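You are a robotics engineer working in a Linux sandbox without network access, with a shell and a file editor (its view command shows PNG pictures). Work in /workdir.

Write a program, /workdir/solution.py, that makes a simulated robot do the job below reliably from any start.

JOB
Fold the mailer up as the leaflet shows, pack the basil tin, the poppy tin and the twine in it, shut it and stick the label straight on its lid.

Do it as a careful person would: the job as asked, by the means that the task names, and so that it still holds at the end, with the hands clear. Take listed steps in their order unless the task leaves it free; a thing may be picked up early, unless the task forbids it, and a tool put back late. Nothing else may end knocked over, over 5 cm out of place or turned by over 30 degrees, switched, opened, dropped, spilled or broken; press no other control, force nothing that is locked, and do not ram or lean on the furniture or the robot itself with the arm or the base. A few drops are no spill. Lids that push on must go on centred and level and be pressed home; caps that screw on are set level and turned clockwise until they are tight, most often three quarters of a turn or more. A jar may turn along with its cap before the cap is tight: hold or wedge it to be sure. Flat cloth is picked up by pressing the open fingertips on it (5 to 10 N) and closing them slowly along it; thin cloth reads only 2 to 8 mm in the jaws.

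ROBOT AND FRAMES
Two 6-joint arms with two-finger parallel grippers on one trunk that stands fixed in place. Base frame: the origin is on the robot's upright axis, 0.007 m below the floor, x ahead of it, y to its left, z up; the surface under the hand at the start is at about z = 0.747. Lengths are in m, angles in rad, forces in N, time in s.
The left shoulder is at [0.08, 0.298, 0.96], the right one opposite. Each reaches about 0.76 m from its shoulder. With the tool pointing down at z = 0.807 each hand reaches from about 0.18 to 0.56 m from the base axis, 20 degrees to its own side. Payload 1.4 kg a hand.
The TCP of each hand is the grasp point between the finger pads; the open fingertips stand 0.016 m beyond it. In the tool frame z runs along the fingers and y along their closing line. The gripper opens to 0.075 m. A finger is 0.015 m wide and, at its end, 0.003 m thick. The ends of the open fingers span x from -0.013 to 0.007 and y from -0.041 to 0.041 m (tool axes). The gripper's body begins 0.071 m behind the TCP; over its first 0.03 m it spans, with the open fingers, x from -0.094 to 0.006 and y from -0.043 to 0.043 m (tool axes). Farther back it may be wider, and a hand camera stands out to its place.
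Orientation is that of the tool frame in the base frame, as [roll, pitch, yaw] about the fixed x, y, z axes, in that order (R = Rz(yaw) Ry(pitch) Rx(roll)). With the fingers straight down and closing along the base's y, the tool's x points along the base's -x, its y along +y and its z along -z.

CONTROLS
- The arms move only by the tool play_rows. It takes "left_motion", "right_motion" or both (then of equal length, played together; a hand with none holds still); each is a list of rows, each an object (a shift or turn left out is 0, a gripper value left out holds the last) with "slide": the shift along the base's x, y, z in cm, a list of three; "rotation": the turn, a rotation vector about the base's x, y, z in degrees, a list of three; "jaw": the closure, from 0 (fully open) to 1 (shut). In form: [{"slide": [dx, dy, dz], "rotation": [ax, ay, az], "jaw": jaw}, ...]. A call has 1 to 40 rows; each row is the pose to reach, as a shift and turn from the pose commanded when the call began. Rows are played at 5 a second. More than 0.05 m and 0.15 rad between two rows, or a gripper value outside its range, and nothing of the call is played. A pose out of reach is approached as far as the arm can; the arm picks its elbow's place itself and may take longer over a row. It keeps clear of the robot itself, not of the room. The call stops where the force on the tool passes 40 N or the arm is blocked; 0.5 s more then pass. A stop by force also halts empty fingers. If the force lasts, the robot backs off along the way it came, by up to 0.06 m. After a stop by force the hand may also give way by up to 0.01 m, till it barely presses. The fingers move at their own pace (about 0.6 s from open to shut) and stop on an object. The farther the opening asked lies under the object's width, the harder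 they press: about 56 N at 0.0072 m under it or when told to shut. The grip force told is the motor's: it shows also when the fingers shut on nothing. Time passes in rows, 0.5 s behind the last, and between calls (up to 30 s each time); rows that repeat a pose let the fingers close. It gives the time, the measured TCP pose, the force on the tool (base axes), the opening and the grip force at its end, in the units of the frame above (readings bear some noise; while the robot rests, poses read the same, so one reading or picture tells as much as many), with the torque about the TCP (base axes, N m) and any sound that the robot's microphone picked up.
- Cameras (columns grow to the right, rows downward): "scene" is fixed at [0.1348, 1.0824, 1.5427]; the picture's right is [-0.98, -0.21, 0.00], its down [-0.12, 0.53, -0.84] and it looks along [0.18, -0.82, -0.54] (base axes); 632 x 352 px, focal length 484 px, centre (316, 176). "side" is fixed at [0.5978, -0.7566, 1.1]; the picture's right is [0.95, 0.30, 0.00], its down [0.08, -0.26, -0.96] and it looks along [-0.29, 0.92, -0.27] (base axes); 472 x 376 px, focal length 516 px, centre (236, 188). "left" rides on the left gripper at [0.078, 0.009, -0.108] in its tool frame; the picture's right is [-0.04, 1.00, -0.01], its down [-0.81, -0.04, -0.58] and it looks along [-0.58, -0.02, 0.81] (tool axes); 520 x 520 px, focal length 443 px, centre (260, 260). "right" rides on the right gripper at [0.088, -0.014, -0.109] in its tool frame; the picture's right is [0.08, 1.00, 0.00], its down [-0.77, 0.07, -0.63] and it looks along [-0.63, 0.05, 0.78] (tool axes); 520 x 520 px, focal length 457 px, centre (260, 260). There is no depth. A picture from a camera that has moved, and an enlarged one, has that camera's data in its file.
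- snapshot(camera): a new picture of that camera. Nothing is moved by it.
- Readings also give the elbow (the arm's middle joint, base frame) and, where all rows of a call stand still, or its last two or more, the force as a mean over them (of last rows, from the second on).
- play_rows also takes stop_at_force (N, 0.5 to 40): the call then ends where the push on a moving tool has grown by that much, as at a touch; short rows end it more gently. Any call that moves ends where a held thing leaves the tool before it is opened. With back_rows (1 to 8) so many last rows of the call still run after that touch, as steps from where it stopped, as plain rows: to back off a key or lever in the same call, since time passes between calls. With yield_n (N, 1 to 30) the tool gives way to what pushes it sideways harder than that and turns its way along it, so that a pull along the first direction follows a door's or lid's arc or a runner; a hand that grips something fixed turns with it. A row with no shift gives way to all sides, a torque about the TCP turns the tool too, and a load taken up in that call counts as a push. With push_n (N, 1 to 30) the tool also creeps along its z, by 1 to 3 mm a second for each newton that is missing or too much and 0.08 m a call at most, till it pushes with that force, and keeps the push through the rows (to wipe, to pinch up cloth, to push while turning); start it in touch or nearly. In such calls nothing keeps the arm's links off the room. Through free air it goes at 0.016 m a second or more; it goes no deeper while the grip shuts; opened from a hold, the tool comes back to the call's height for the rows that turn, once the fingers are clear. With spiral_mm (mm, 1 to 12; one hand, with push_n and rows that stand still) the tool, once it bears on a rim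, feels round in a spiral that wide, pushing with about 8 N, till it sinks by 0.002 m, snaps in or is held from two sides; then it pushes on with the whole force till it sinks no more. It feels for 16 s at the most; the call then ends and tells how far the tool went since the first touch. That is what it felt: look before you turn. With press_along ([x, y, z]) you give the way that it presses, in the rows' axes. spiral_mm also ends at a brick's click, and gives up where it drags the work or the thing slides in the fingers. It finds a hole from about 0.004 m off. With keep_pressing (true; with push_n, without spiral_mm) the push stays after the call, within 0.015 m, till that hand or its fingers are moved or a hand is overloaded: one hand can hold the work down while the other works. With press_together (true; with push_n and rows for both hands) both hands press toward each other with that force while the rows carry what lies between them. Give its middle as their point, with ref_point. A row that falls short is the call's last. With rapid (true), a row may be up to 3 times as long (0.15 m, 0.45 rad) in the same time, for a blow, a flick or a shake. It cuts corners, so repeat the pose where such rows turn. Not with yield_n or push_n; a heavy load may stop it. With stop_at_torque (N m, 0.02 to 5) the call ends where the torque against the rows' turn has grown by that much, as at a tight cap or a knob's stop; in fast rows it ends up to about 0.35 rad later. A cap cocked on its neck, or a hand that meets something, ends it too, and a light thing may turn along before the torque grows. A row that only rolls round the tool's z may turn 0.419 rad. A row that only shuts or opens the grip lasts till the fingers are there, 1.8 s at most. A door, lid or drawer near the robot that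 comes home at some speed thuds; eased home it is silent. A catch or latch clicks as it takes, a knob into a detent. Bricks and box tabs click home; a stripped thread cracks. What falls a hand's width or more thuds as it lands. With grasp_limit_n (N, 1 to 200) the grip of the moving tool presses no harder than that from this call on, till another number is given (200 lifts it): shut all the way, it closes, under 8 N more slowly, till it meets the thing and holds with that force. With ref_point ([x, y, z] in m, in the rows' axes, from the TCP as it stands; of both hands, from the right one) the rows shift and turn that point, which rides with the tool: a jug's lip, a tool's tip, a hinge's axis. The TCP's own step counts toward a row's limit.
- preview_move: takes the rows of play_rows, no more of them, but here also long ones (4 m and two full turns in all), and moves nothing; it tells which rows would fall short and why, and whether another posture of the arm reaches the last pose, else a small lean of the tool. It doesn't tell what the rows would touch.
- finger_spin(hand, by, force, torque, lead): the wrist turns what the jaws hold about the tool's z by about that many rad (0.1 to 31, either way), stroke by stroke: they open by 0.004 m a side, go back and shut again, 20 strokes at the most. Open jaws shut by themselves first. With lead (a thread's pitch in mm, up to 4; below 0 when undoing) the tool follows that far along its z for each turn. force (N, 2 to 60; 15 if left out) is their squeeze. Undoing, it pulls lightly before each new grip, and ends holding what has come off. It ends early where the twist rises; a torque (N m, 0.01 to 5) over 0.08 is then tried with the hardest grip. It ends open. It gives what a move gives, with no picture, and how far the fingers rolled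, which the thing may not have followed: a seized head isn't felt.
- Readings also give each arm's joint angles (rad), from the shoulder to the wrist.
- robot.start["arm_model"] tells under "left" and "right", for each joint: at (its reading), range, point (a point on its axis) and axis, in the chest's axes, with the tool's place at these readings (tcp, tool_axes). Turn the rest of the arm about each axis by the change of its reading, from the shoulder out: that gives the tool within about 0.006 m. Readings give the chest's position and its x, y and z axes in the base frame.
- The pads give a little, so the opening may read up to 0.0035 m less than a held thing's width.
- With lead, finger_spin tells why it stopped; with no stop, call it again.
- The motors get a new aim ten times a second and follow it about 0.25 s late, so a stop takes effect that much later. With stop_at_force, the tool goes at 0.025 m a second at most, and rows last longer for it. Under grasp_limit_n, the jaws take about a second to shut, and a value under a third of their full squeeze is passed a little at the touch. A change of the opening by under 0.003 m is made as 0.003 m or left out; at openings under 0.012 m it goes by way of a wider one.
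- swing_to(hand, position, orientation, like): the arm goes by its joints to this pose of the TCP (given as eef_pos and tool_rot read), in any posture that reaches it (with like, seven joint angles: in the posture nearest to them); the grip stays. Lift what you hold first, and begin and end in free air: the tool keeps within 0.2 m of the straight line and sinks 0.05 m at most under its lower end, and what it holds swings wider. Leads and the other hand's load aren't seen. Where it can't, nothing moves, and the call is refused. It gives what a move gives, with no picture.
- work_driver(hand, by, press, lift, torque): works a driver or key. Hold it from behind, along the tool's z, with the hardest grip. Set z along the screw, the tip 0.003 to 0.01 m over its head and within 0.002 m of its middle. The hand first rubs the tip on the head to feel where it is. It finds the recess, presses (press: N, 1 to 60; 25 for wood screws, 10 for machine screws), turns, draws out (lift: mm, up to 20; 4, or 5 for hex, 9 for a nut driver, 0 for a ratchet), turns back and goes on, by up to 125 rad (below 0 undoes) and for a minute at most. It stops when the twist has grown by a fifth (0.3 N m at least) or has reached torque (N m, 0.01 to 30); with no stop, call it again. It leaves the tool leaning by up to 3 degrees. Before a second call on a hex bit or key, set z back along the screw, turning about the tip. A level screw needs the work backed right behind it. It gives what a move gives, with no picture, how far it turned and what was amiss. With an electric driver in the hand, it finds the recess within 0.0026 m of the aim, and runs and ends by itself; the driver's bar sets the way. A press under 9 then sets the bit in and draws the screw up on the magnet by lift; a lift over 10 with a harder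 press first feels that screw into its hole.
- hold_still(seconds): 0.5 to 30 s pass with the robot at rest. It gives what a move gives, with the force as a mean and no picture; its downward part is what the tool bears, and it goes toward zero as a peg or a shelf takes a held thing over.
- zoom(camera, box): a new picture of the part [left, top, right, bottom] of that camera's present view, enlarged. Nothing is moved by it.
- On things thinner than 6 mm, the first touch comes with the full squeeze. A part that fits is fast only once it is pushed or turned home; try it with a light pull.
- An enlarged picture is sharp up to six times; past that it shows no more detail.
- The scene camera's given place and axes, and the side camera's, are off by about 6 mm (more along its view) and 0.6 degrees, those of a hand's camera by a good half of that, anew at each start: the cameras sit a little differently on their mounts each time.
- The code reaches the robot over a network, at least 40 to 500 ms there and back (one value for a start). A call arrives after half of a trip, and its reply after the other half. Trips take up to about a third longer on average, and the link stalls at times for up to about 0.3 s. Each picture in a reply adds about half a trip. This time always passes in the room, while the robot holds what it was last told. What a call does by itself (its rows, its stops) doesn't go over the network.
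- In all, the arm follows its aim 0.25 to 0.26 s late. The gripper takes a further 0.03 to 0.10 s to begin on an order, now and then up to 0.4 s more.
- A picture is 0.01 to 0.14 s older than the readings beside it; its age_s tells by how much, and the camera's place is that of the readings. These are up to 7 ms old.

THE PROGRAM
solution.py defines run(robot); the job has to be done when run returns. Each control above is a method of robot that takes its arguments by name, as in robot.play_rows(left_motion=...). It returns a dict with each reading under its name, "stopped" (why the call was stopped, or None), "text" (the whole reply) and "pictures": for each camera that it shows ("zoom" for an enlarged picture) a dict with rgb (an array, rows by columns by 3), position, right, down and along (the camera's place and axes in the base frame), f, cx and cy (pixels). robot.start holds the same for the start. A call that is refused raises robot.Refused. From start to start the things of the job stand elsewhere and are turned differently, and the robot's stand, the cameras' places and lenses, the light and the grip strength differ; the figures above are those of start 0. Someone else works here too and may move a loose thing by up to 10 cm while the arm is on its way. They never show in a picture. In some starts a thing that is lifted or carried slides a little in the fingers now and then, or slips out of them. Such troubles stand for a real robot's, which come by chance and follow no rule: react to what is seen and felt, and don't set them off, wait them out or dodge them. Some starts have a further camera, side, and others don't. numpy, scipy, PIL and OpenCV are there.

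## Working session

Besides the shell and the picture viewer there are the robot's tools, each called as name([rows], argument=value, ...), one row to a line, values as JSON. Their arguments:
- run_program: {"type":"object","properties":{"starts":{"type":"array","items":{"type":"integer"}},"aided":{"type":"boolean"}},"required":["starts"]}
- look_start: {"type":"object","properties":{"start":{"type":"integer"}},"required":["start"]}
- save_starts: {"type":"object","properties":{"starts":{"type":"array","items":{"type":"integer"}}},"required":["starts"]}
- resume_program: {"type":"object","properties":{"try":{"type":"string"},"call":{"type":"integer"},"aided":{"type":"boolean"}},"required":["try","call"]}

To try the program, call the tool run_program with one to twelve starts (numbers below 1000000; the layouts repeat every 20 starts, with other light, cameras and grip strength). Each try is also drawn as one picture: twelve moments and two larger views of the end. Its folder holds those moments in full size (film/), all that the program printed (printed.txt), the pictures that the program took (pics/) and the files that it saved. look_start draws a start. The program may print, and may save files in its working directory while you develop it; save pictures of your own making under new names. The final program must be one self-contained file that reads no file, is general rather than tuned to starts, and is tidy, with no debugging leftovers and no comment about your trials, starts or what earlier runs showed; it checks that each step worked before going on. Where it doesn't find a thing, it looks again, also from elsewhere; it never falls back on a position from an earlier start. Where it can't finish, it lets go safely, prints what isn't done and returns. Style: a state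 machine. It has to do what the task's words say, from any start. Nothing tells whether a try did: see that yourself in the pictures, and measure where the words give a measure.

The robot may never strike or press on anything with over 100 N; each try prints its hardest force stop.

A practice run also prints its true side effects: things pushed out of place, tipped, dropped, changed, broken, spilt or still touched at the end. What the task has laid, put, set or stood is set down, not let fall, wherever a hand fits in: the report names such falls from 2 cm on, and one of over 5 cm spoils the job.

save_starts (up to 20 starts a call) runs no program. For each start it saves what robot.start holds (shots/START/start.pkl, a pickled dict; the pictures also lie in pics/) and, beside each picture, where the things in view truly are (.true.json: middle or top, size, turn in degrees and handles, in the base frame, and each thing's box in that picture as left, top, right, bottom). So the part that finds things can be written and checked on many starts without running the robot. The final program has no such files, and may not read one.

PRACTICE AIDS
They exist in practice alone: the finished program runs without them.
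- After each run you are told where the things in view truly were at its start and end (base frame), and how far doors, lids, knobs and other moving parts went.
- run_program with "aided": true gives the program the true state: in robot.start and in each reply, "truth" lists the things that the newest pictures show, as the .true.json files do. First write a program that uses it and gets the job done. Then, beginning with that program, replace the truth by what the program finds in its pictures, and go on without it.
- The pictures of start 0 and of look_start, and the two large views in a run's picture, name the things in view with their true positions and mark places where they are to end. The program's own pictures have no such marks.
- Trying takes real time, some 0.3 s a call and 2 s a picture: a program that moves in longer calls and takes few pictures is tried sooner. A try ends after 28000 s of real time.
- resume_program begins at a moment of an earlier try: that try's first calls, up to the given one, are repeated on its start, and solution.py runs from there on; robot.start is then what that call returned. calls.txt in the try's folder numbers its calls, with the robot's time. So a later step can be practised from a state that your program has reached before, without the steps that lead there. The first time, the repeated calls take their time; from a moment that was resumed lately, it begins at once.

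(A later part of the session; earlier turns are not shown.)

View /workdir/v/a.png

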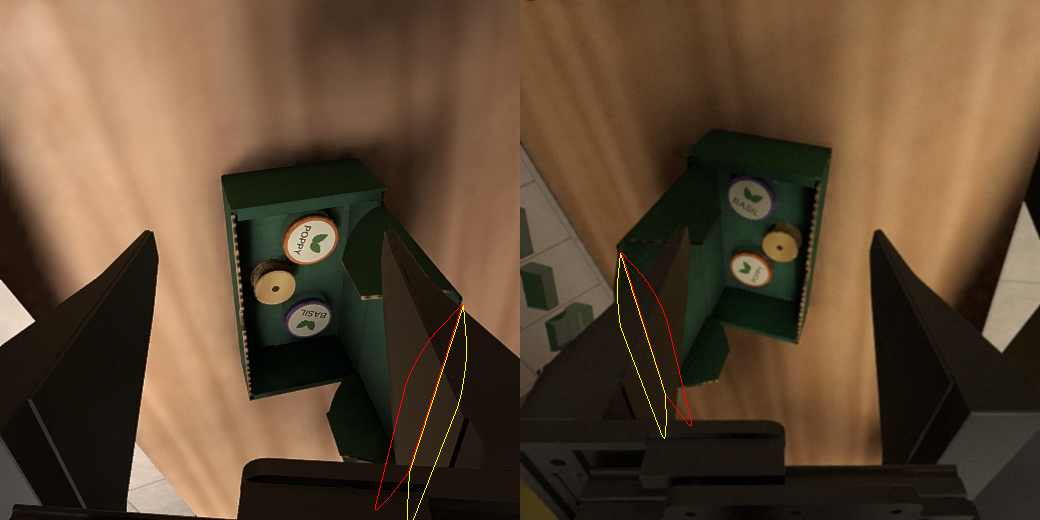

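```bash
cd /workdir; wc -l src/*; cat src/g_fold.py
```

```text
   152 src/a_kin.py
    98 src/b_model.py
   178 src/c_vision.py
   182 src/cc_shape.py
   121 src/cd_things.py
   328 src/d_arm.py
   156 src/e_site.py
   156 src/f_job.py
   539 src/g_fold.py
   281 src/h_pack.py
   165 src/i_main.py
  2356 total
# ----------------------------------------------------------------- folding

# Torque (N mm) at which each kind of crease yields.
CREASE = {"front": 215, "back": 215, "lid": 195, "flap": 185,
          "ear": 22, "outer": 110, "top": 105, "inner": 105, "wing": 95}
SIDEWAYS = lean(0, 35, Y)
HANDHOLDS = ("left inner", vec(0, 188, 0)), ("left outer", vec(0, 140, 0)), ("lid", vec(160, 60, 0))
HOOK, HOOK_POINT = lean(0, 62, -X), vec(168, 72, -8)
DRAGGING = SIDEWAYS, lean(0, 8, Y), lean(18, 8, Y), lean(5, 20, -X), lean(-22, 15, Y)
SIDE_TOP = vec(-18, 100, 55)
EAR_IN = 68
LATCHED = {"front ear": 89.5, "back ear": 89.5, "outer": 89.5, "top": 81.5, "inner": 97.7}
ROCKING_DRIFT = pose((6, -3, 0), rot(Z, 3))
WING_FORK = {"left": lean(0, 62, -Y), "right": lean(0, 55, Y)}


def sprung(degrees):
    """The angle to which a crease springs back."""
    return 0.58 * max(0, degrees - 12)


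def panels_of(arm, *parts):
    return [f"{arm.side} {part}" for part in parts]


def at_angle(value, degrees):
    return value(degrees) if callable(value) else value


def ramp(angles, values):
    return lambda degrees: np.interp(degrees, angles, values)


def turning(*keys):
    """Attitude that goes through keys of (fold angle, lean ahead, lean inward, camera bearing)."""
    angles, *columns = zip(*keys)

    def attitude(degrees):
        ahead, inward, side = (np.interp(degrees, angles, column) for column in columns)
        return lean(ahead, inward, bearing(side))

    return attitude


class Folding(Seeing):
    def seen_from(self, arm):
        """The folds as they are for this arm's site, in which its own side is the left one."""
        swap = {"left": arm.side, "right": self.other(arm).side}
        return {name: self.folds[" ".join(swap.get(word, word) for word in name.split())] for name in PANELS}

    def spot(self, arm, panel, point, **folds):
        return apply(panel_poses({**self.seen_from(arm), **folds})[panel], point)

    def work(self, arm, path, speed=30, **options):
        """Moves one hand while the other, if it holds the mailer down, pushes back as hard."""
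        holder, paths, push = self.other(arm), {arm: path}, arm.push
        if holder.push[2] < -5:
            paths[holder] = []
            for waypoint in path:
                push = next((part for part in waypoint if np.ndim(part) == 1), push)
                paths[holder].append(vec(*(-0.7 * push[:2]), holder.push[2]))
        self.move(paths, speed, **options)

    def press(self, arm, force):
        """Pushes with this force, or with as much of it as keeps the reading clear of the robot's force stop."""
        self.move({arm: [0.6 * force]})
        self.move({arm: [np.clip(0.6 + (33 - np.linalg.norm(arm.force)) / np.linalg.norm(force), 0.6, 1) * force]})

    def hold(self, arm, gap, press, *options):
        """Presses the mailer down, by the first pair of point and attitude that there is room for."""
        site, room = self.site(arm), self.gauge(arm, "card")
        point, attitude = max(options, key=lambda option: min(12, self.ease(arm, [site(*option, gap)], room)))
        self.travel(arm, site(self.spot(arm, "floor", point) + 20 * Z, attitude, gap))
        self.move({arm: [site(point + 3 * Z, attitude, gap)]}, 50)
        self.press(arm, -press * Z)
        self.folds["floor"] = self.measured["floor"] = 0
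        out = ''
        for _ in range(2 if gap else 0):
            out += ' %s' % np.degrees(rot_log((arm.tip @ inv(arm.goal))[:3, :3]))
            self.move({arm: [arm.tip]})
        self.trace('hold' + out + ' force %s' % arm.force, gap)

    def release(self, arm, lift=25):
        if arm.push.any():
            self.move({arm: [0 * Z, arm.goal @ pose(lift * Z / arm.goal[2, 2])]}, 100)

    def sweep(self, arm, crease, point, angles, attitude, gap=0, finger=None, along=0, panel=None, most=5, offset=0 * Z,
              overlap=0):
        """Carries a fingertip round a crease, pushing as hard as the crease needs, and harder where it falls short."""
        site, folds, name = self.site(arm, offset), self.seen_from(arm), crease.replace("left", arm.side)
        _, pivot, axis, _ = PANELS[crease]
        rest, extra = sprung(folds[crease]) if arm.push.any() else folds[crease], 0.0
        out = ''
        for first, last in zip(angles, angles[1:]):
            path, self.planned = [], []
            for degrees in np.linspace(first, last, 2 + int(abs(last - first) / 12))[1:]:
                poses = panel_poses({**folds, crease: degrees})
                tip = apply(poses[panel or crease], at_angle(point, degrees))
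                turn = poses[crease][:3, :3] @ axis
                way = np.cross(turn, tip - apply(poses[crease], pivot))
                load = np.interp(degrees, (rest, max(rest, 0) / 0.58 + 12), (0, 1))
                if crease in ("front", "back"):
                    load *= np.interp(degrees, (131, 140), (1, 1.5))
                push = CREASE[crease.split()[-1]] * load / np.linalg.norm(way)
                push += extra * min(1, 3 * load) * (last > first)
                force = push * unit(way) + at_angle(along, degrees) * np.cross(turn, unit(way)) * (last > first)
                if overlap:
                    tip = tip - unit(way) * bulge(at_angle(attitude, degrees), unit(way), overlap)
                path.append(site(tip, at_angle(attitude, degrees), at_angle(gap, degrees), finger) + site.force(*force))
                self.planned.append({**self.folds, name: max(rest, degrees)})
            self.work(arm, path)
            self.folds[name], rest = max(rest, last), max(rest, sprung(last))
            way = site.force(*unit(way))[0]
            short = arm.short() @ way
            extra = np.clip(extra + short / (way @ arm.give() @ way), -1, most)
            out += ' %d:%.1f/%.0f' % (last, push, short)
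            self.glance('%s %d' % (name, last))
        self.trace(name + out)

    def drag(self, goal):
        """Slides the mailer over the table under the open fingertips of both hands."""
        places = {}
        for arm in self.right, self.left:
            room, still, options = self.gauge(arm, "card"), self.gauge(arm, "card", "arm"), []
            flat = [point for panel, point in HANDHOLDS if abs(self.spot(arm, panel, point, floor=0)[2]) < 15]
            points, gap = ([SIDE_TOP], 30) if arm.side + " top" in self.fixed else (flat or [60 * Y], 60)
            for point, attitude in product(points, DRAGGING):
                start, end = (Site(mailer, arm)(point, attitude, gap) for mailer in (self.mailer, goal))
                options.append((min(15, self.ease(arm, [start], room), self.ease(arm, [end], still)), point, attitude))
            _, point, attitude = max(options, key=lambda option: option[0])
            places[arm] = Site(np.eye(4), arm)(point + 2 * Z, attitude)[0]
            self.travel(arm, self.site(arm)(self.spot(arm, "floor", point) + 20 * Z, attitude, gap))
        self.move({arm: [self.mailer @ place, -3.5 * Z] for arm, place in places.items()}, 40)
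        pulls = {arm: 4 * unit(((goal - self.mailer) @ place)[:3, 3] + 1e-6) for arm, place in places.items()}
        self.planned = None
        self.mailer = goal
        self.move({arm: [(pose(pulls[arm]) @ goal @ place, pulls[arm] - 3.5 * Z), (goal @ place, -3.5 * Z)]
                   for arm, place in places.items()}, 40)
        self.trace('dragged %s' % [arm.short().round() for arm in self.arms])
        self.move({arm: [0 * Z, goal @ pose(25 * Z) @ place] for arm, place in places.items()}, 100)

    def bring(self, station):
        for _ in range(4):
            if self.lies_at(station, 12):
                return
            self.drag(station)
            self.survey()

    def pry(self, arm, crease, edge, attitude, gap, push, angles):
        """Lifts a flat panel off the table by pushing the outer finger against its cut edge."""
        out = np.cross(Z, PANELS[crease][2])
        site = self.site(arm)
        self.travel(arm, site(edge + 6 * out + 20 * Z, attitude(0), gap, out))
        self.move({arm: [site(edge + 5 * out, attitude(0), gap, out), -2 * Z]}, 30)
        offset = -arm.short() * Z
        site = self.site(arm, offset)
        self.work(arm, [site(edge, attitude(0), gap, out) + site.force(*(-push * out - 2 * Z)),
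                        site.force(*(-push * out))])
        across = site.force(*out)[0]
        self.trace('pry z %.1f edge %.1f' % (offset[2], across @ arm.short()))
        offset = offset - across * (across @ arm.short())
        self.sweep(arm, crease, edge, angles, attitude, gap, out, along=push, most=1, offset=offset)
        self.work(arm, [(0 * Z,), self.site(arm)(edge + 9 * out + 28 * Z, attitude(0), gap, out)], 60)

    def lift_back(self, attempt):
        """Starts the back wall's fold: a finger slides under the lid by way of its left wing."""
        def fork(degrees):
            return lean(0, 66, rot(Y, -np.clip(degrees - 5, 0, 85)) @ -X)

        arm, holder, lower, gap = self.left, self.right, X - Z, ramp((0, 60), (70, 30))
        if self.folds["left wing"] < 9:
            self.hold(holder, OPEN, 22, ((130, 50, 0), lean(0, 30, Y)), ((105, 50, 0), lean(5, 28, Y)),
                      ((125, 72, 0), lean(10, 12, Y)), ((90, 50, 0), lean(8, 25, Y)))
            self.pry(arm, "left wing", vec(168, 139.3, 0), lambda a: lean(14, 12 - 0.5 * a, -X), 30,
                     (6, 7.5, 5)[attempt % 3], (0, 15, 28, 42))
            self.folds["left wing"] = 15
            self.release(holder)
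            return
        self.hold(holder, 40, 20, ((-5, 25, 0), lean(0, 30, Y)))
        site = self.site(arm)
        self.travel(arm, site((155, 160, 30), fork(0), 70, lower))
        self.move({arm: [site((155, 160, 12), fork(0), 70, lower), site((155, 150, 0), fork(0), 70, lower),
                         -1.5 * Z]}, 30)
        self.work(arm, [site((155, 72, 0), fork(0), 70, lower) + site.force(0, -3, -1.5)], 40)
        self.trace('under %s' % arm.short().round())
        self.sweep(arm, "back", (155, 72, -11), (8, 25, 50, 82, 35), fork, gap, lower, most=2)
        self.work(arm, [site(swung("back", 35, (155, 165, -11)), fork(35), gap(35), lower) + (0 * Z,)], 100)
        self.release(holder)

    def raise_front(self, attempt):
        """Pushing the lifted lid down rocks the front up, so that a fingertip gets under its edge."""
        def point(degrees):
            slant, depth = np.radians(min(90, degrees + 23)), np.interp(degrees, (32, 67), (17, 12))
            return -108.7 + depth * np.sin(slant), 32, -3 - depth * np.cos(slant)

        arm, holder, rest, attitude = self.right, self.left, self.folds["front"], lean(32, 8, Y)
        floor, aslant = vec(18, 45, 0), lean(10, 38, -X)
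        self.bring(self.stations["front"])
        if rest >= 32:
            self.hold(holder, 0, 6, (floor, aslant))
        else:
            rock = [self.site(holder)(swung("back", self.folds["back"] + turn, (170, 40, 5)), lean(25, 25, -X))
                    for turn in (10, 0, -9, -18)]
            self.travel(holder, rock[0])
        site, first = self.site(arm), max(32, rest - 5)
        start = swung("front", first, point(first))
        self.travel(arm, site(start + vec(-20, 0, 20), lean(27, 8, Y)))
        self.move({arm: [site(start - 20 * X, lean(27, 8, Y))]})
        if rest < 32:
            self.move({holder: rock})
            self.mailer = self.mailer @ ROCKING_DRIFT
            site = self.site(arm)
        self.move({arm: [site(start, attitude)]}, 40)
        self.settle(arm, tolerance=2)
        self.glance('under')
        if rest < 32:
            self.travel(holder, self.site(holder)(floor + 60 * Z, aslant))
            self.move({holder: [self.site(holder)(floor + 3 * Z, aslant)]})
        self.move({holder: [vec(-2, 0, -13)], arm: [site.force(*rot(Y, first) @ (4, 0, 3 * (rest < 25)))]}, 40)
        self.press(holder, vec(-3, 0, -23))
        self.trace('holder %s %s' % (holder.force, holder.short().round()))
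        self.folds["front"] = max(20, rest / 0.58 + 12)
        angles = [first] + [a for a in (50, 75, 100, 125, 140, 151, 158, 160, 161 + attempt) if a > first + 10] + [70]
        self.sweep(arm, "front", point, angles, attitude, along=ramp((30, 65, 130, 160), (4.5, 1.5, 1.5, 0)), most=10)
        self.work(arm, [site((-85, 32, 70), attitude) + (0 * Z,)], 100)
        self.folds.update({"front": 88, "left front ear": -35, "right front ear": -35})
        self.release(holder)

    def raise_back(self, attempt):
        self.bring(self.stations["back"])
        arm, holder, rest = self.left, self.right, self.folds["back"]
        self.hold(holder, OPEN, 25, ((0, 188, 0), lean(0, 40, Y)))
        site, beside = self.site(arm), HOOK_POINT + 98 * Y
        self.travel(arm, site(swung("back", rest - 6, beside - 2 * Z), HOOK))
        self.move({arm: [site(swung("back", rest - 6, HOOK_POINT - 2 * Z), HOOK)]}, 100)
        angles = [rest - 4] + [a for a in (60, 90, 115, 132, 142, 143) if a > rest + 10] + [75]
        self.sweep(arm, "back", HOOK_POINT, angles, HOOK, along=ramp((30, 60, 130, 160), (0, 1, 1, 0)), most=2.5)
        self.work(arm, [site(swung("back", 72, beside), HOOK) + (0 * Z,)], 80)
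        self.release(holder)

    def fold_ears(self, arm):
        self.bring(self.stations[arm.side + " ears"])
        holder, site = self.other(arm), self.site(arm)
        self.hold(holder, 24, 16, ((-2, 48, 0), lean(np.interp(self.folds["back"], (74, 88), (0, 13)), 32, Y)))
        for ear, outmost, start, above, point, attitude in (
                ("left back ear", 0, (80, 138, -30), (0, 50, 35), (76, 136, -1.5),
                 turning((-15, 35, 42, 10), (45, 42, 45, 25), (90, 35, 32, 70), (155, 30, 22, 80))),
                ("left front ear", -36, (-80, 140, -20), (10, 35, 35), (-76, 139, -1.5),
                 turning((-15, 0, 40, 115), (60, 0, 42, 100), (155, 5, 32, 85)))):
            name = ear.replace("left", arm.side)
            if self.folds[name] < EAR_IN:
                self.folds[name] = min(self.folds[name], outmost)
                first, start = self.folds[name] - 10, self.spot(arm, ear, start)
                self.travel(arm, site(start + above, attitude(first - 5)))
                self.move({arm: [site(start, attitude(first - 5))]}, 100)
                angles = [first] + [a for a in (60, 110, 150, 151) if a > first + 25] + [70]
                self.sweep(arm, ear, point, angles, attitude, overlap=20, most=2)
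                self.work(arm, [site((np.sign(point[0]) * 20, 170, 60), attitude(80)) + (0 * Z,)], 120)
        self.release(holder)

    def lid_grip(self, arm, degrees, lift=0, following=1.0):
        turn = rot(Y, following * (90 - degrees))
        return self.site(arm)(swung("back", degrees, (203 + lift, 48, 0)), [turn @ way for way in lean(0, 32, Y)])
< truncated lines 277-280 >
...= self.folds["back"] + 0.6 * self.folds["lid"]
        self.travel(arm, (self.lid_grip(arm, rest, 80, 0)[0], 64))
        self.move({arm: [self.lid_grip(arm, rest, 0, 0.4)[0]]}, 100)
        self.settle(arm, tolerance=2.5, tries=1)
        self.move({arm: [24.0, self.lid_grip(arm, rest / 2 + 45, 0, 0.6), 0.0, 0.0, self.lid_grip(arm, 90), -4 * Z]},
                  grasp_limit_n=40)
        self.folds.update(back=90, lid=0)
        self.trace('lid gap %.1f' % arm.gap)
        if arm.gap < 1.2:
            raise Trouble("the fingers missed the lid")

    def slide(self, arm, station):
        """Takes the mailer to a station by its lid, and looks where it has got to."""
        for _ in range(3):
            if not self.lies_at(station, 10):
                self.travel(self.other(arm), self.rest(self.other(arm)))
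                self.move({arm: [0 * Z, station @ inv(self.mailer) @ arm.goal, -4 * Z]}, 50)
                self.mailer = station
            self.survey()
            if self.lies_at(station, 12):
                return

    def lies_at(self, station, reach):
        distance, angle = apart(self.mailer, station)
        return distance < reach and np.degrees(angle) < reach / 3

    def leave_lid(self, arm):
        self.move({arm: [self.lid_grip(arm, 86), 0 * Z, 50.0, self.lid_grip(arm, 86, 90) + (50.0,)]}, 120)
        self.folds["back"] = 85

    def stand_side(self, arm):
        """Gets a finger under a flat side while the other hand lifts the mailer, and folds the side up and over."""
        site, holder = self.site(arm), self.other(arm)
        attitude = turning((10, 20, 48, 0), (60, 30, 42, 0), (90, 34, 30, 0))
        leaning, upright = (78, 91) if self.folds[holder.side + " outer"] < 45 else (87, 88)
        self.travel(arm, site((0, 250, 30), attitude(0)))
        self.move({arm: [site((0, 240, 4), attitude(0)), site((0, 192, 4), attitude(0))],
                   holder: [self.lid_grip(holder, 88, 72) + (0 * Z,), 0.0]}, 60)
        self.glance('lifted')
        self.move({arm: [site((0, 192, 22), attitude(0)) + site.force(0, 0, 1), 0.0, 0.0],
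                   holder: [self.lid_grip(holder, 88), -6 * Z, self.lid_grip(holder, leaning)]}, 50)
        self.trace('set down %s' % holder.short().round())
        if holder.short()[2] < -12:
            raise Trouble("the lid slid in the fingers")
        self.folds["back"] = leaning
        self.sweep(arm, "left outer", (0, 192, -1.5), (14, 40, 65, 92), attitude, ramp((35, 85), (0, 48)), -Y,
                   panel="left inner", most=2)
        self.folds[arm.side + " outer"] = 90
        for angles in (0, 60), (60, 90):
            self.sweep(arm, "left top", lambda a: (-2, 196 + a / 22, -1.5), angles,
                       turning((0, 34, 30, 0), (80, 34, 6, 0)), 48, -Y, panel="left inner", most=2)
            self.move({holder: [self.lid_grip(holder, upright)]}, 40)

    def catch_side(self, arm):
        """Stands a side that has sprung open upright again, with the outer finger."""
        site, holder, rest = self.site(arm), self.other(arm), self.folds[arm.side + " outer"]
        attitude, point = turning((50, 30, 48, 0), (90, 34, 32, 0)), vec(0, 146, -1.5)
        start = swung("left outer", max(5, rest - 14), point)
        self.move({holder: [self.lid_grip(holder, 89) + (-6 * Z,)]}, 40)
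        self.travel(arm, site(start + vec(0, 35, 35), attitude(0), OPEN, Y))
        self.move({arm: [site(start, attitude(0), OPEN, Y)]})
        self.sweep(arm, "left outer", point, (max(8, rest - 10), 80, 92), attitude, ramp((60, 92), (OPEN, 55)), Y,
                   most=2)
        self.work(arm, [site((0, 105, 45), lean(34, 16, -X), 46, Y) + site.force(0, -1, -1)])
        self.folds.update({arm.side + " outer": 90, arm.side + " top": 90, arm.side + " inner": 25})

    def tuck_side(self, arm):
        """Swings the inner wall down, pinches it to the outer one and draws it down so that its tabs catch."""
        attitude = turning((0, 34, 6, 0), (40, 34, 0, 0))
        self.folds["back"] = 89
        self.sweep(arm, "left inner", lambda a: (-2, 200 + a / 25, -1.5), (0, 35, 70), attitude,
                   lambda a: 12 + 36 * np.cos(np.radians(a)), -Y, -1, most=2)
        self.pinch_side(arm, 8.5)

    def pinch_side(self, arm, gap):
        """Pinches the inner wall to the outer one, which brings its tabs over their slots, and draws it down."""
        site, attitude = self.site(arm), lean(34, 0, -X)
        self.folds.update({arm.side + " outer": 90, arm.side + " top": 80, arm.side + " inner": 99})
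        self.move({arm: [site((0, 100, 15), attitude, gap) + (-2 * Z,), gap, gap]}, 30, grasp_limit_n=200)
        if arm.gap > 12:
            self.move({arm: [(arm.tip, 0 * Z), 26.0, 5 * Z, gap, gap, gap]})
            self.trace('again %.1f' % arm.gap)
        self.move({arm: [(arm.tip, -6 * Z), -12 * Z, gap, gap]}, 30)
        self.trace('drawn %.1f %.0f %s' % (arm.gap, self.robot.grip[arm.side], arm.short().round()))
        if arm.gap < 12 and not self.clicked():
            self.move({arm: [site.force(0, -3, -18), site.force(0, 3, -20), -20 * Z]}, 40)
        self.work(arm, [(-5 * Z,), (30.0,), (0 * Z,), site((-20, 100, 85), attitude, 30)], 80)

    def curl(self, side):
        return self.folds[side + " top"] + self.folds[side + " inner"]

    def closed(self, side):
        return self.folds[side + " outer"] > 80 and self.curl(side) > 125

    def clicked(self):
        return self.heard.count("click") >= 2

    def latch_side(self, arm):
        """Presses on the top of a side, pinching it anew between times, until both its tabs are heard to click."""
        upright = lean(12, 20, Y)
        for gap, y, press in (None, 96, 20), (7, 96, 24), (9, 93, 26), (5, 99, 28):
            if self.clicked():
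                break
            if gap:
                self.travel(arm, self.site(arm)((-10, 98, 80), lean(34, 0, -X), 32))
                self.move({arm: [self.site(arm)((0, 98, 16), lean(34, 0, -X), 32)]})
                self.settle(arm)
                self.pinch_side(arm, gap)
            self.survey(*panels_of(arm, "outer", "top", "inner"))
            if not self.closed(arm.side):
                return
            site = self.site(arm)
            self.travel(arm, site((0, y, 70), upright, 40))
            self.settle(arm)
            self.move({arm: [site((0, y, 60), upright, 40)]})
            self.press(arm, -press * Z)
            self.move({arm: [0 * Z, site((0, y, 72), upright, 40)]})
        if self.clicked():
            latched = dict(zip(panels_of(arm, *LATCHED), LATCHED.values()), front=89.3)
            for known in self.folds, self.measured, self.fixed:
                known.update(latched)

    def close_side(self, arm, attempt):
        holder, (*ears, outer) = self.other(arm), panels_of(arm, "front ear", "back ear", "outer")
        if attempt:
            self.survey(*panels_of(arm, *LATCHED))
            if self.folds[outer] < 30 and min(self.folds[ear] for ear in ears) < EAR_IN - 4:
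                return self.fold_ears(arm)
        self.take_lid(holder)
        self.slide(holder, self.stations[arm.side + " side"])
        if self.folds[outer] < 75:
            self.heard = ""
        if not self.closed(arm.side) and not self.clicked():
            (self.stand_side if self.curl(arm.side) < 40 or self.folds[outer] < 22 else self.catch_side)(arm)
            self.tuck_side(arm)
        self.latch_side(arm)
        if "right inner" in self.fixed:
            self.slide(holder, self.stations["box"])
        self.leave_lid(holder)

    def fold_wing(self, arm):
        """Folds a wing flat onto the lid and keeps hold of both."""
        site, attitude, rest = self.site(arm), WING_FORK[arm.side], self.folds[arm.side + " wing"]
        start = self.spot(arm, "left wing", (164, 127, -16))
        self.travel(arm, site(start + vec(0, 45, 20), attitude))
        self.move({arm: [site(start, attitude)]}, 100)
        angles = [rest - 10] + [a for a in (45, 90) if a > rest + 15] + [135]
        self.sweep(arm, "left wing", (164, 124, -3), angles, attitude,
                   lambda a: max(0, 36 * np.sin(np.radians(a)) + a / 11), -X, most=2)
        self.work(arm, [site((50, 62, 110), attitude, 11) + (0 * Z,), (11.0,)])
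        self.move({arm: [site((51, 62, 110), attitude, 0), 0.0, 0.0, 0.0]}, grasp_limit_n=40)
        self.trace('wing gap %.1f' % arm.gap)
        if not 4.2 < arm.gap < 12:
            self.folds[arm.side + " wing"] = max(rest, 45)
            self.move({arm: [site((45, 70, 110), attitude, 40), site((40, 170, 125), attitude, 50)]}, 80)
            raise Trouble(f"the fingers missed the {arm.side} wing")
        self.folds[arm.side + " wing"] = 172

    def leave_wing(self, arm):
        site, attitude = self.site(arm), WING_FORK[arm.side]
        self.folds[arm.side + " wing"] = 92
        self.move({arm: [site((40, 72, 110), attitude, 44) + (0 * Z,), site((38, 105, 112), attitude, 50)]}, 40)
        self.move({arm: [site((30, 170, 140), attitude, 50)]}, 120)

    def fold_flap(self, arm):
        site = self.site(arm)

        def attitude(degrees):
            return [rot(Y, np.interp(degrees, (0, 100), (-5, 22))) @ way for way in lean(0, 40, Y)]

        start = self.spot(arm, "flap", (252, 25, -16))
        self.move({arm: [site(start + 35 * Z, attitude(0)), site(start, attitude(0))]}, 100)
        self.sweep(arm, "flap", (251, 25, -3), (-15, 18, 32, 48, 65, 85, 105), attitude,
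                   ramp((0, 60, 105), (0, 45, 52)), -X, along=ramp((40, 90), (-1, 1)), most=4,
                   offset=site.force(-7, 0, 0)[0])

    def straddle(self, arm, lid, flap, lever, wider=0, y=-15):
        """Waypoint with one fingertip on the flap, so far from its crease, and the other on the lid."""
        slant = min(22 + lid, 32)
        front = self.spot(arm, "flap", (213 + lever, y, -3), lid=lid, flap=flap)
        gap = (self.spot(arm, "lid", (213, y, -3), lid=lid) - front) @ rot(Y, -lid) @ X / np.cos(np.radians(slant))
        attitude = [rot(Y, np.interp(lid, (10, 70, 78), (22, -38, -8))) @ way for way in lean(0, 40, Y)]
        return self.site(arm)(front + gap * rot(Y, slant - lid) @ X, attitude, gap + wider, X)

    def lid_force(self, arm, lid, along):
        """The force that turns the lid to this angle while the flap is pushed along it."""
        rest = max(0, self.folds["lid"])
        across = (CREASE["lid"] * np.interp(lid, (rest, rest / 0.58 + 12), (0, 1)) - 22 * along) / 80
        return self.site(arm).force(*rot(Y, -lid) @ (-across, 0, -along))

    def pinch_flap(self, arm, lever):
        """Pushes the flap down onto the wings and pinches it to the lid. Gives the lever that the finger got on it."""
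        lid, rest = max(0, self.folds["lid"]), min(80, self.folds["flap"])
        tip, gap = self.straddle(arm, lid, rest - 14, lever, 20)
        above, astride = (pose(self.site(arm).force(*rot(Y, -lid) @ (21, 0, up))[0]) @ tip for up in (30, 0))
        self.travel(arm, (above, gap))
        self.move({arm: [astride]})
        self.settle(arm, tolerance=2, tries=2)
        self.work(arm, [self.straddle(arm, lid + ahead, flap, lever) + self.lid_force(arm, lid + ahead, along)
                        for ahead, flap, along in ((0, rest + 3, 0.3), (3, 90, 3), (6, 104, 4.2), (10, 118, 5))])
        self.glance('pushed %s' % arm.short().round())
        planned = arm.gap_aim
        self.move({arm: [planned - 8, planned - 18, planned - 18, planned - 18]}, grasp_limit_n=10)
        self.glance('pinched %.1f of %.1f' % (arm.gap, planned))
        if arm.gap < planned - 15 or arm.short()[2] < -22:
            raise Trouble("the fingers missed the flap")
        return lever + 0.9 * (arm.gap - planned)

    def lower_lid(self, arm, lever):
        """Lowers the pinched lid till the flap is behind the front wall."""
        squeeze = arm.gap - 3.5
        for lid in [a for a in (25, 45, 62) if a > self.folds["lid"] + 15] + [70]:
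            self.work(arm, [(self.straddle(arm, degrees, 116, lever)[0], squeeze) + self.lid_force(arm, degrees, 3)
                            for degrees in (lid - 5, lid)])
            self.glance('lid %d %s %.1f' % (lid, arm.short().round(), arm.gap))
            if arm.short()[2] < -22:
                raise Trouble("the lid does not go down")

    def shut_lid(self, attempt):
        """Tucks the flap in and presses the lid down, while the other hand stands behind the mailer as a stop."""
        if not self.lies_at(self.stations["box"], 27):
            self.bring(self.stations["box"])
        arm, stop = self.right, self.left
        behind = [self.site(stop)(point, lean(0, 57, -X)) for point in ((85, 60, 40), (72, 34, 8), (63, 32, 1))]
        self.travel(stop, behind[0])
        self.move({stop: behind[1:]})
        self.settle(stop, tolerance=2, tries=1)
        self.move({stop: [-6 * Z]})
        lever = self.pinch_flap(arm, (39, 44, 34)[attempt % 3])
        self.lower_lid(arm, lever)
        for lid, press, wider in (73, 3.5, 3), (78, 4.5, 3), (86, 6, 20), (90, 12, 20):
            self.work(arm, [self.straddle(arm, lid, 116, lever, wider) + (-press * Z,)] * 2, 50)
            self.glance('lid %d %s' % (lid, arm.short().round()))
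        self.folds.update(lid=91, flap=89)
        self.release(arm, 40)
        self.move({stop: [0 * Z, behind[1], behind[0]]})

    def press_home(self, attempt):
        """Presses on the lid at its hinge and at its front edge, and feels whether the two are level."""
        arm, upright, heights = self.left, lean(0, 12, Y), []
        self.travel(self.right, self.rest(self.right))
        for x in 42, -36:
            above, on = (self.site(arm)((x, 0, z), upright) for z in (85, 56))
            self.travel(arm, above)
            self.move({arm: [on]})
            self.press(arm, -(12 + 5 * attempt) * Z)
            heights.append(arm.tip[2, 3])
            self.move({arm: [0 * Z, above]}, 100)
        self.lid_rise = heights[1] - heights[0]
        self.trace('lid rise %.1f at %.1f' % (self.lid_rise, heights[0] - self.mailer[2, 3]))

    def bend_right_wing(self, attempt):
        self.take_lid(self.left)
        self.slide(self.left, self.stations["box"])
        self.fold_wing(self.right)
        self.leave_wing(self.right)
        self.wing_folded = True
        self.leave_lid(self.left)

    def bend_flap(self, attempt):
        left, right = self.arms
        self.take_lid(right)
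        self.slide(right, self.stations["box"])
        self.fold_wing(left)
        self.move({left: [-6 * Z]})
        self.move({right: [0 * Z, 30.0, self.lid_grip(right, 89, 85) + (30.0,)]}, 100)
        self.fold_flap(right)
        tip, gap = self.straddle(right, 0, 50, 35, 10, 25)
        self.move({right: [self.straddle(right, 0, 85, 35, 4, 25) + (-1 * Z,), (tip, gap, 0 * Z), pose(35 * Z) @ tip]})
        self.folds["flap"] = 62
        self.leave_wing(left)
```

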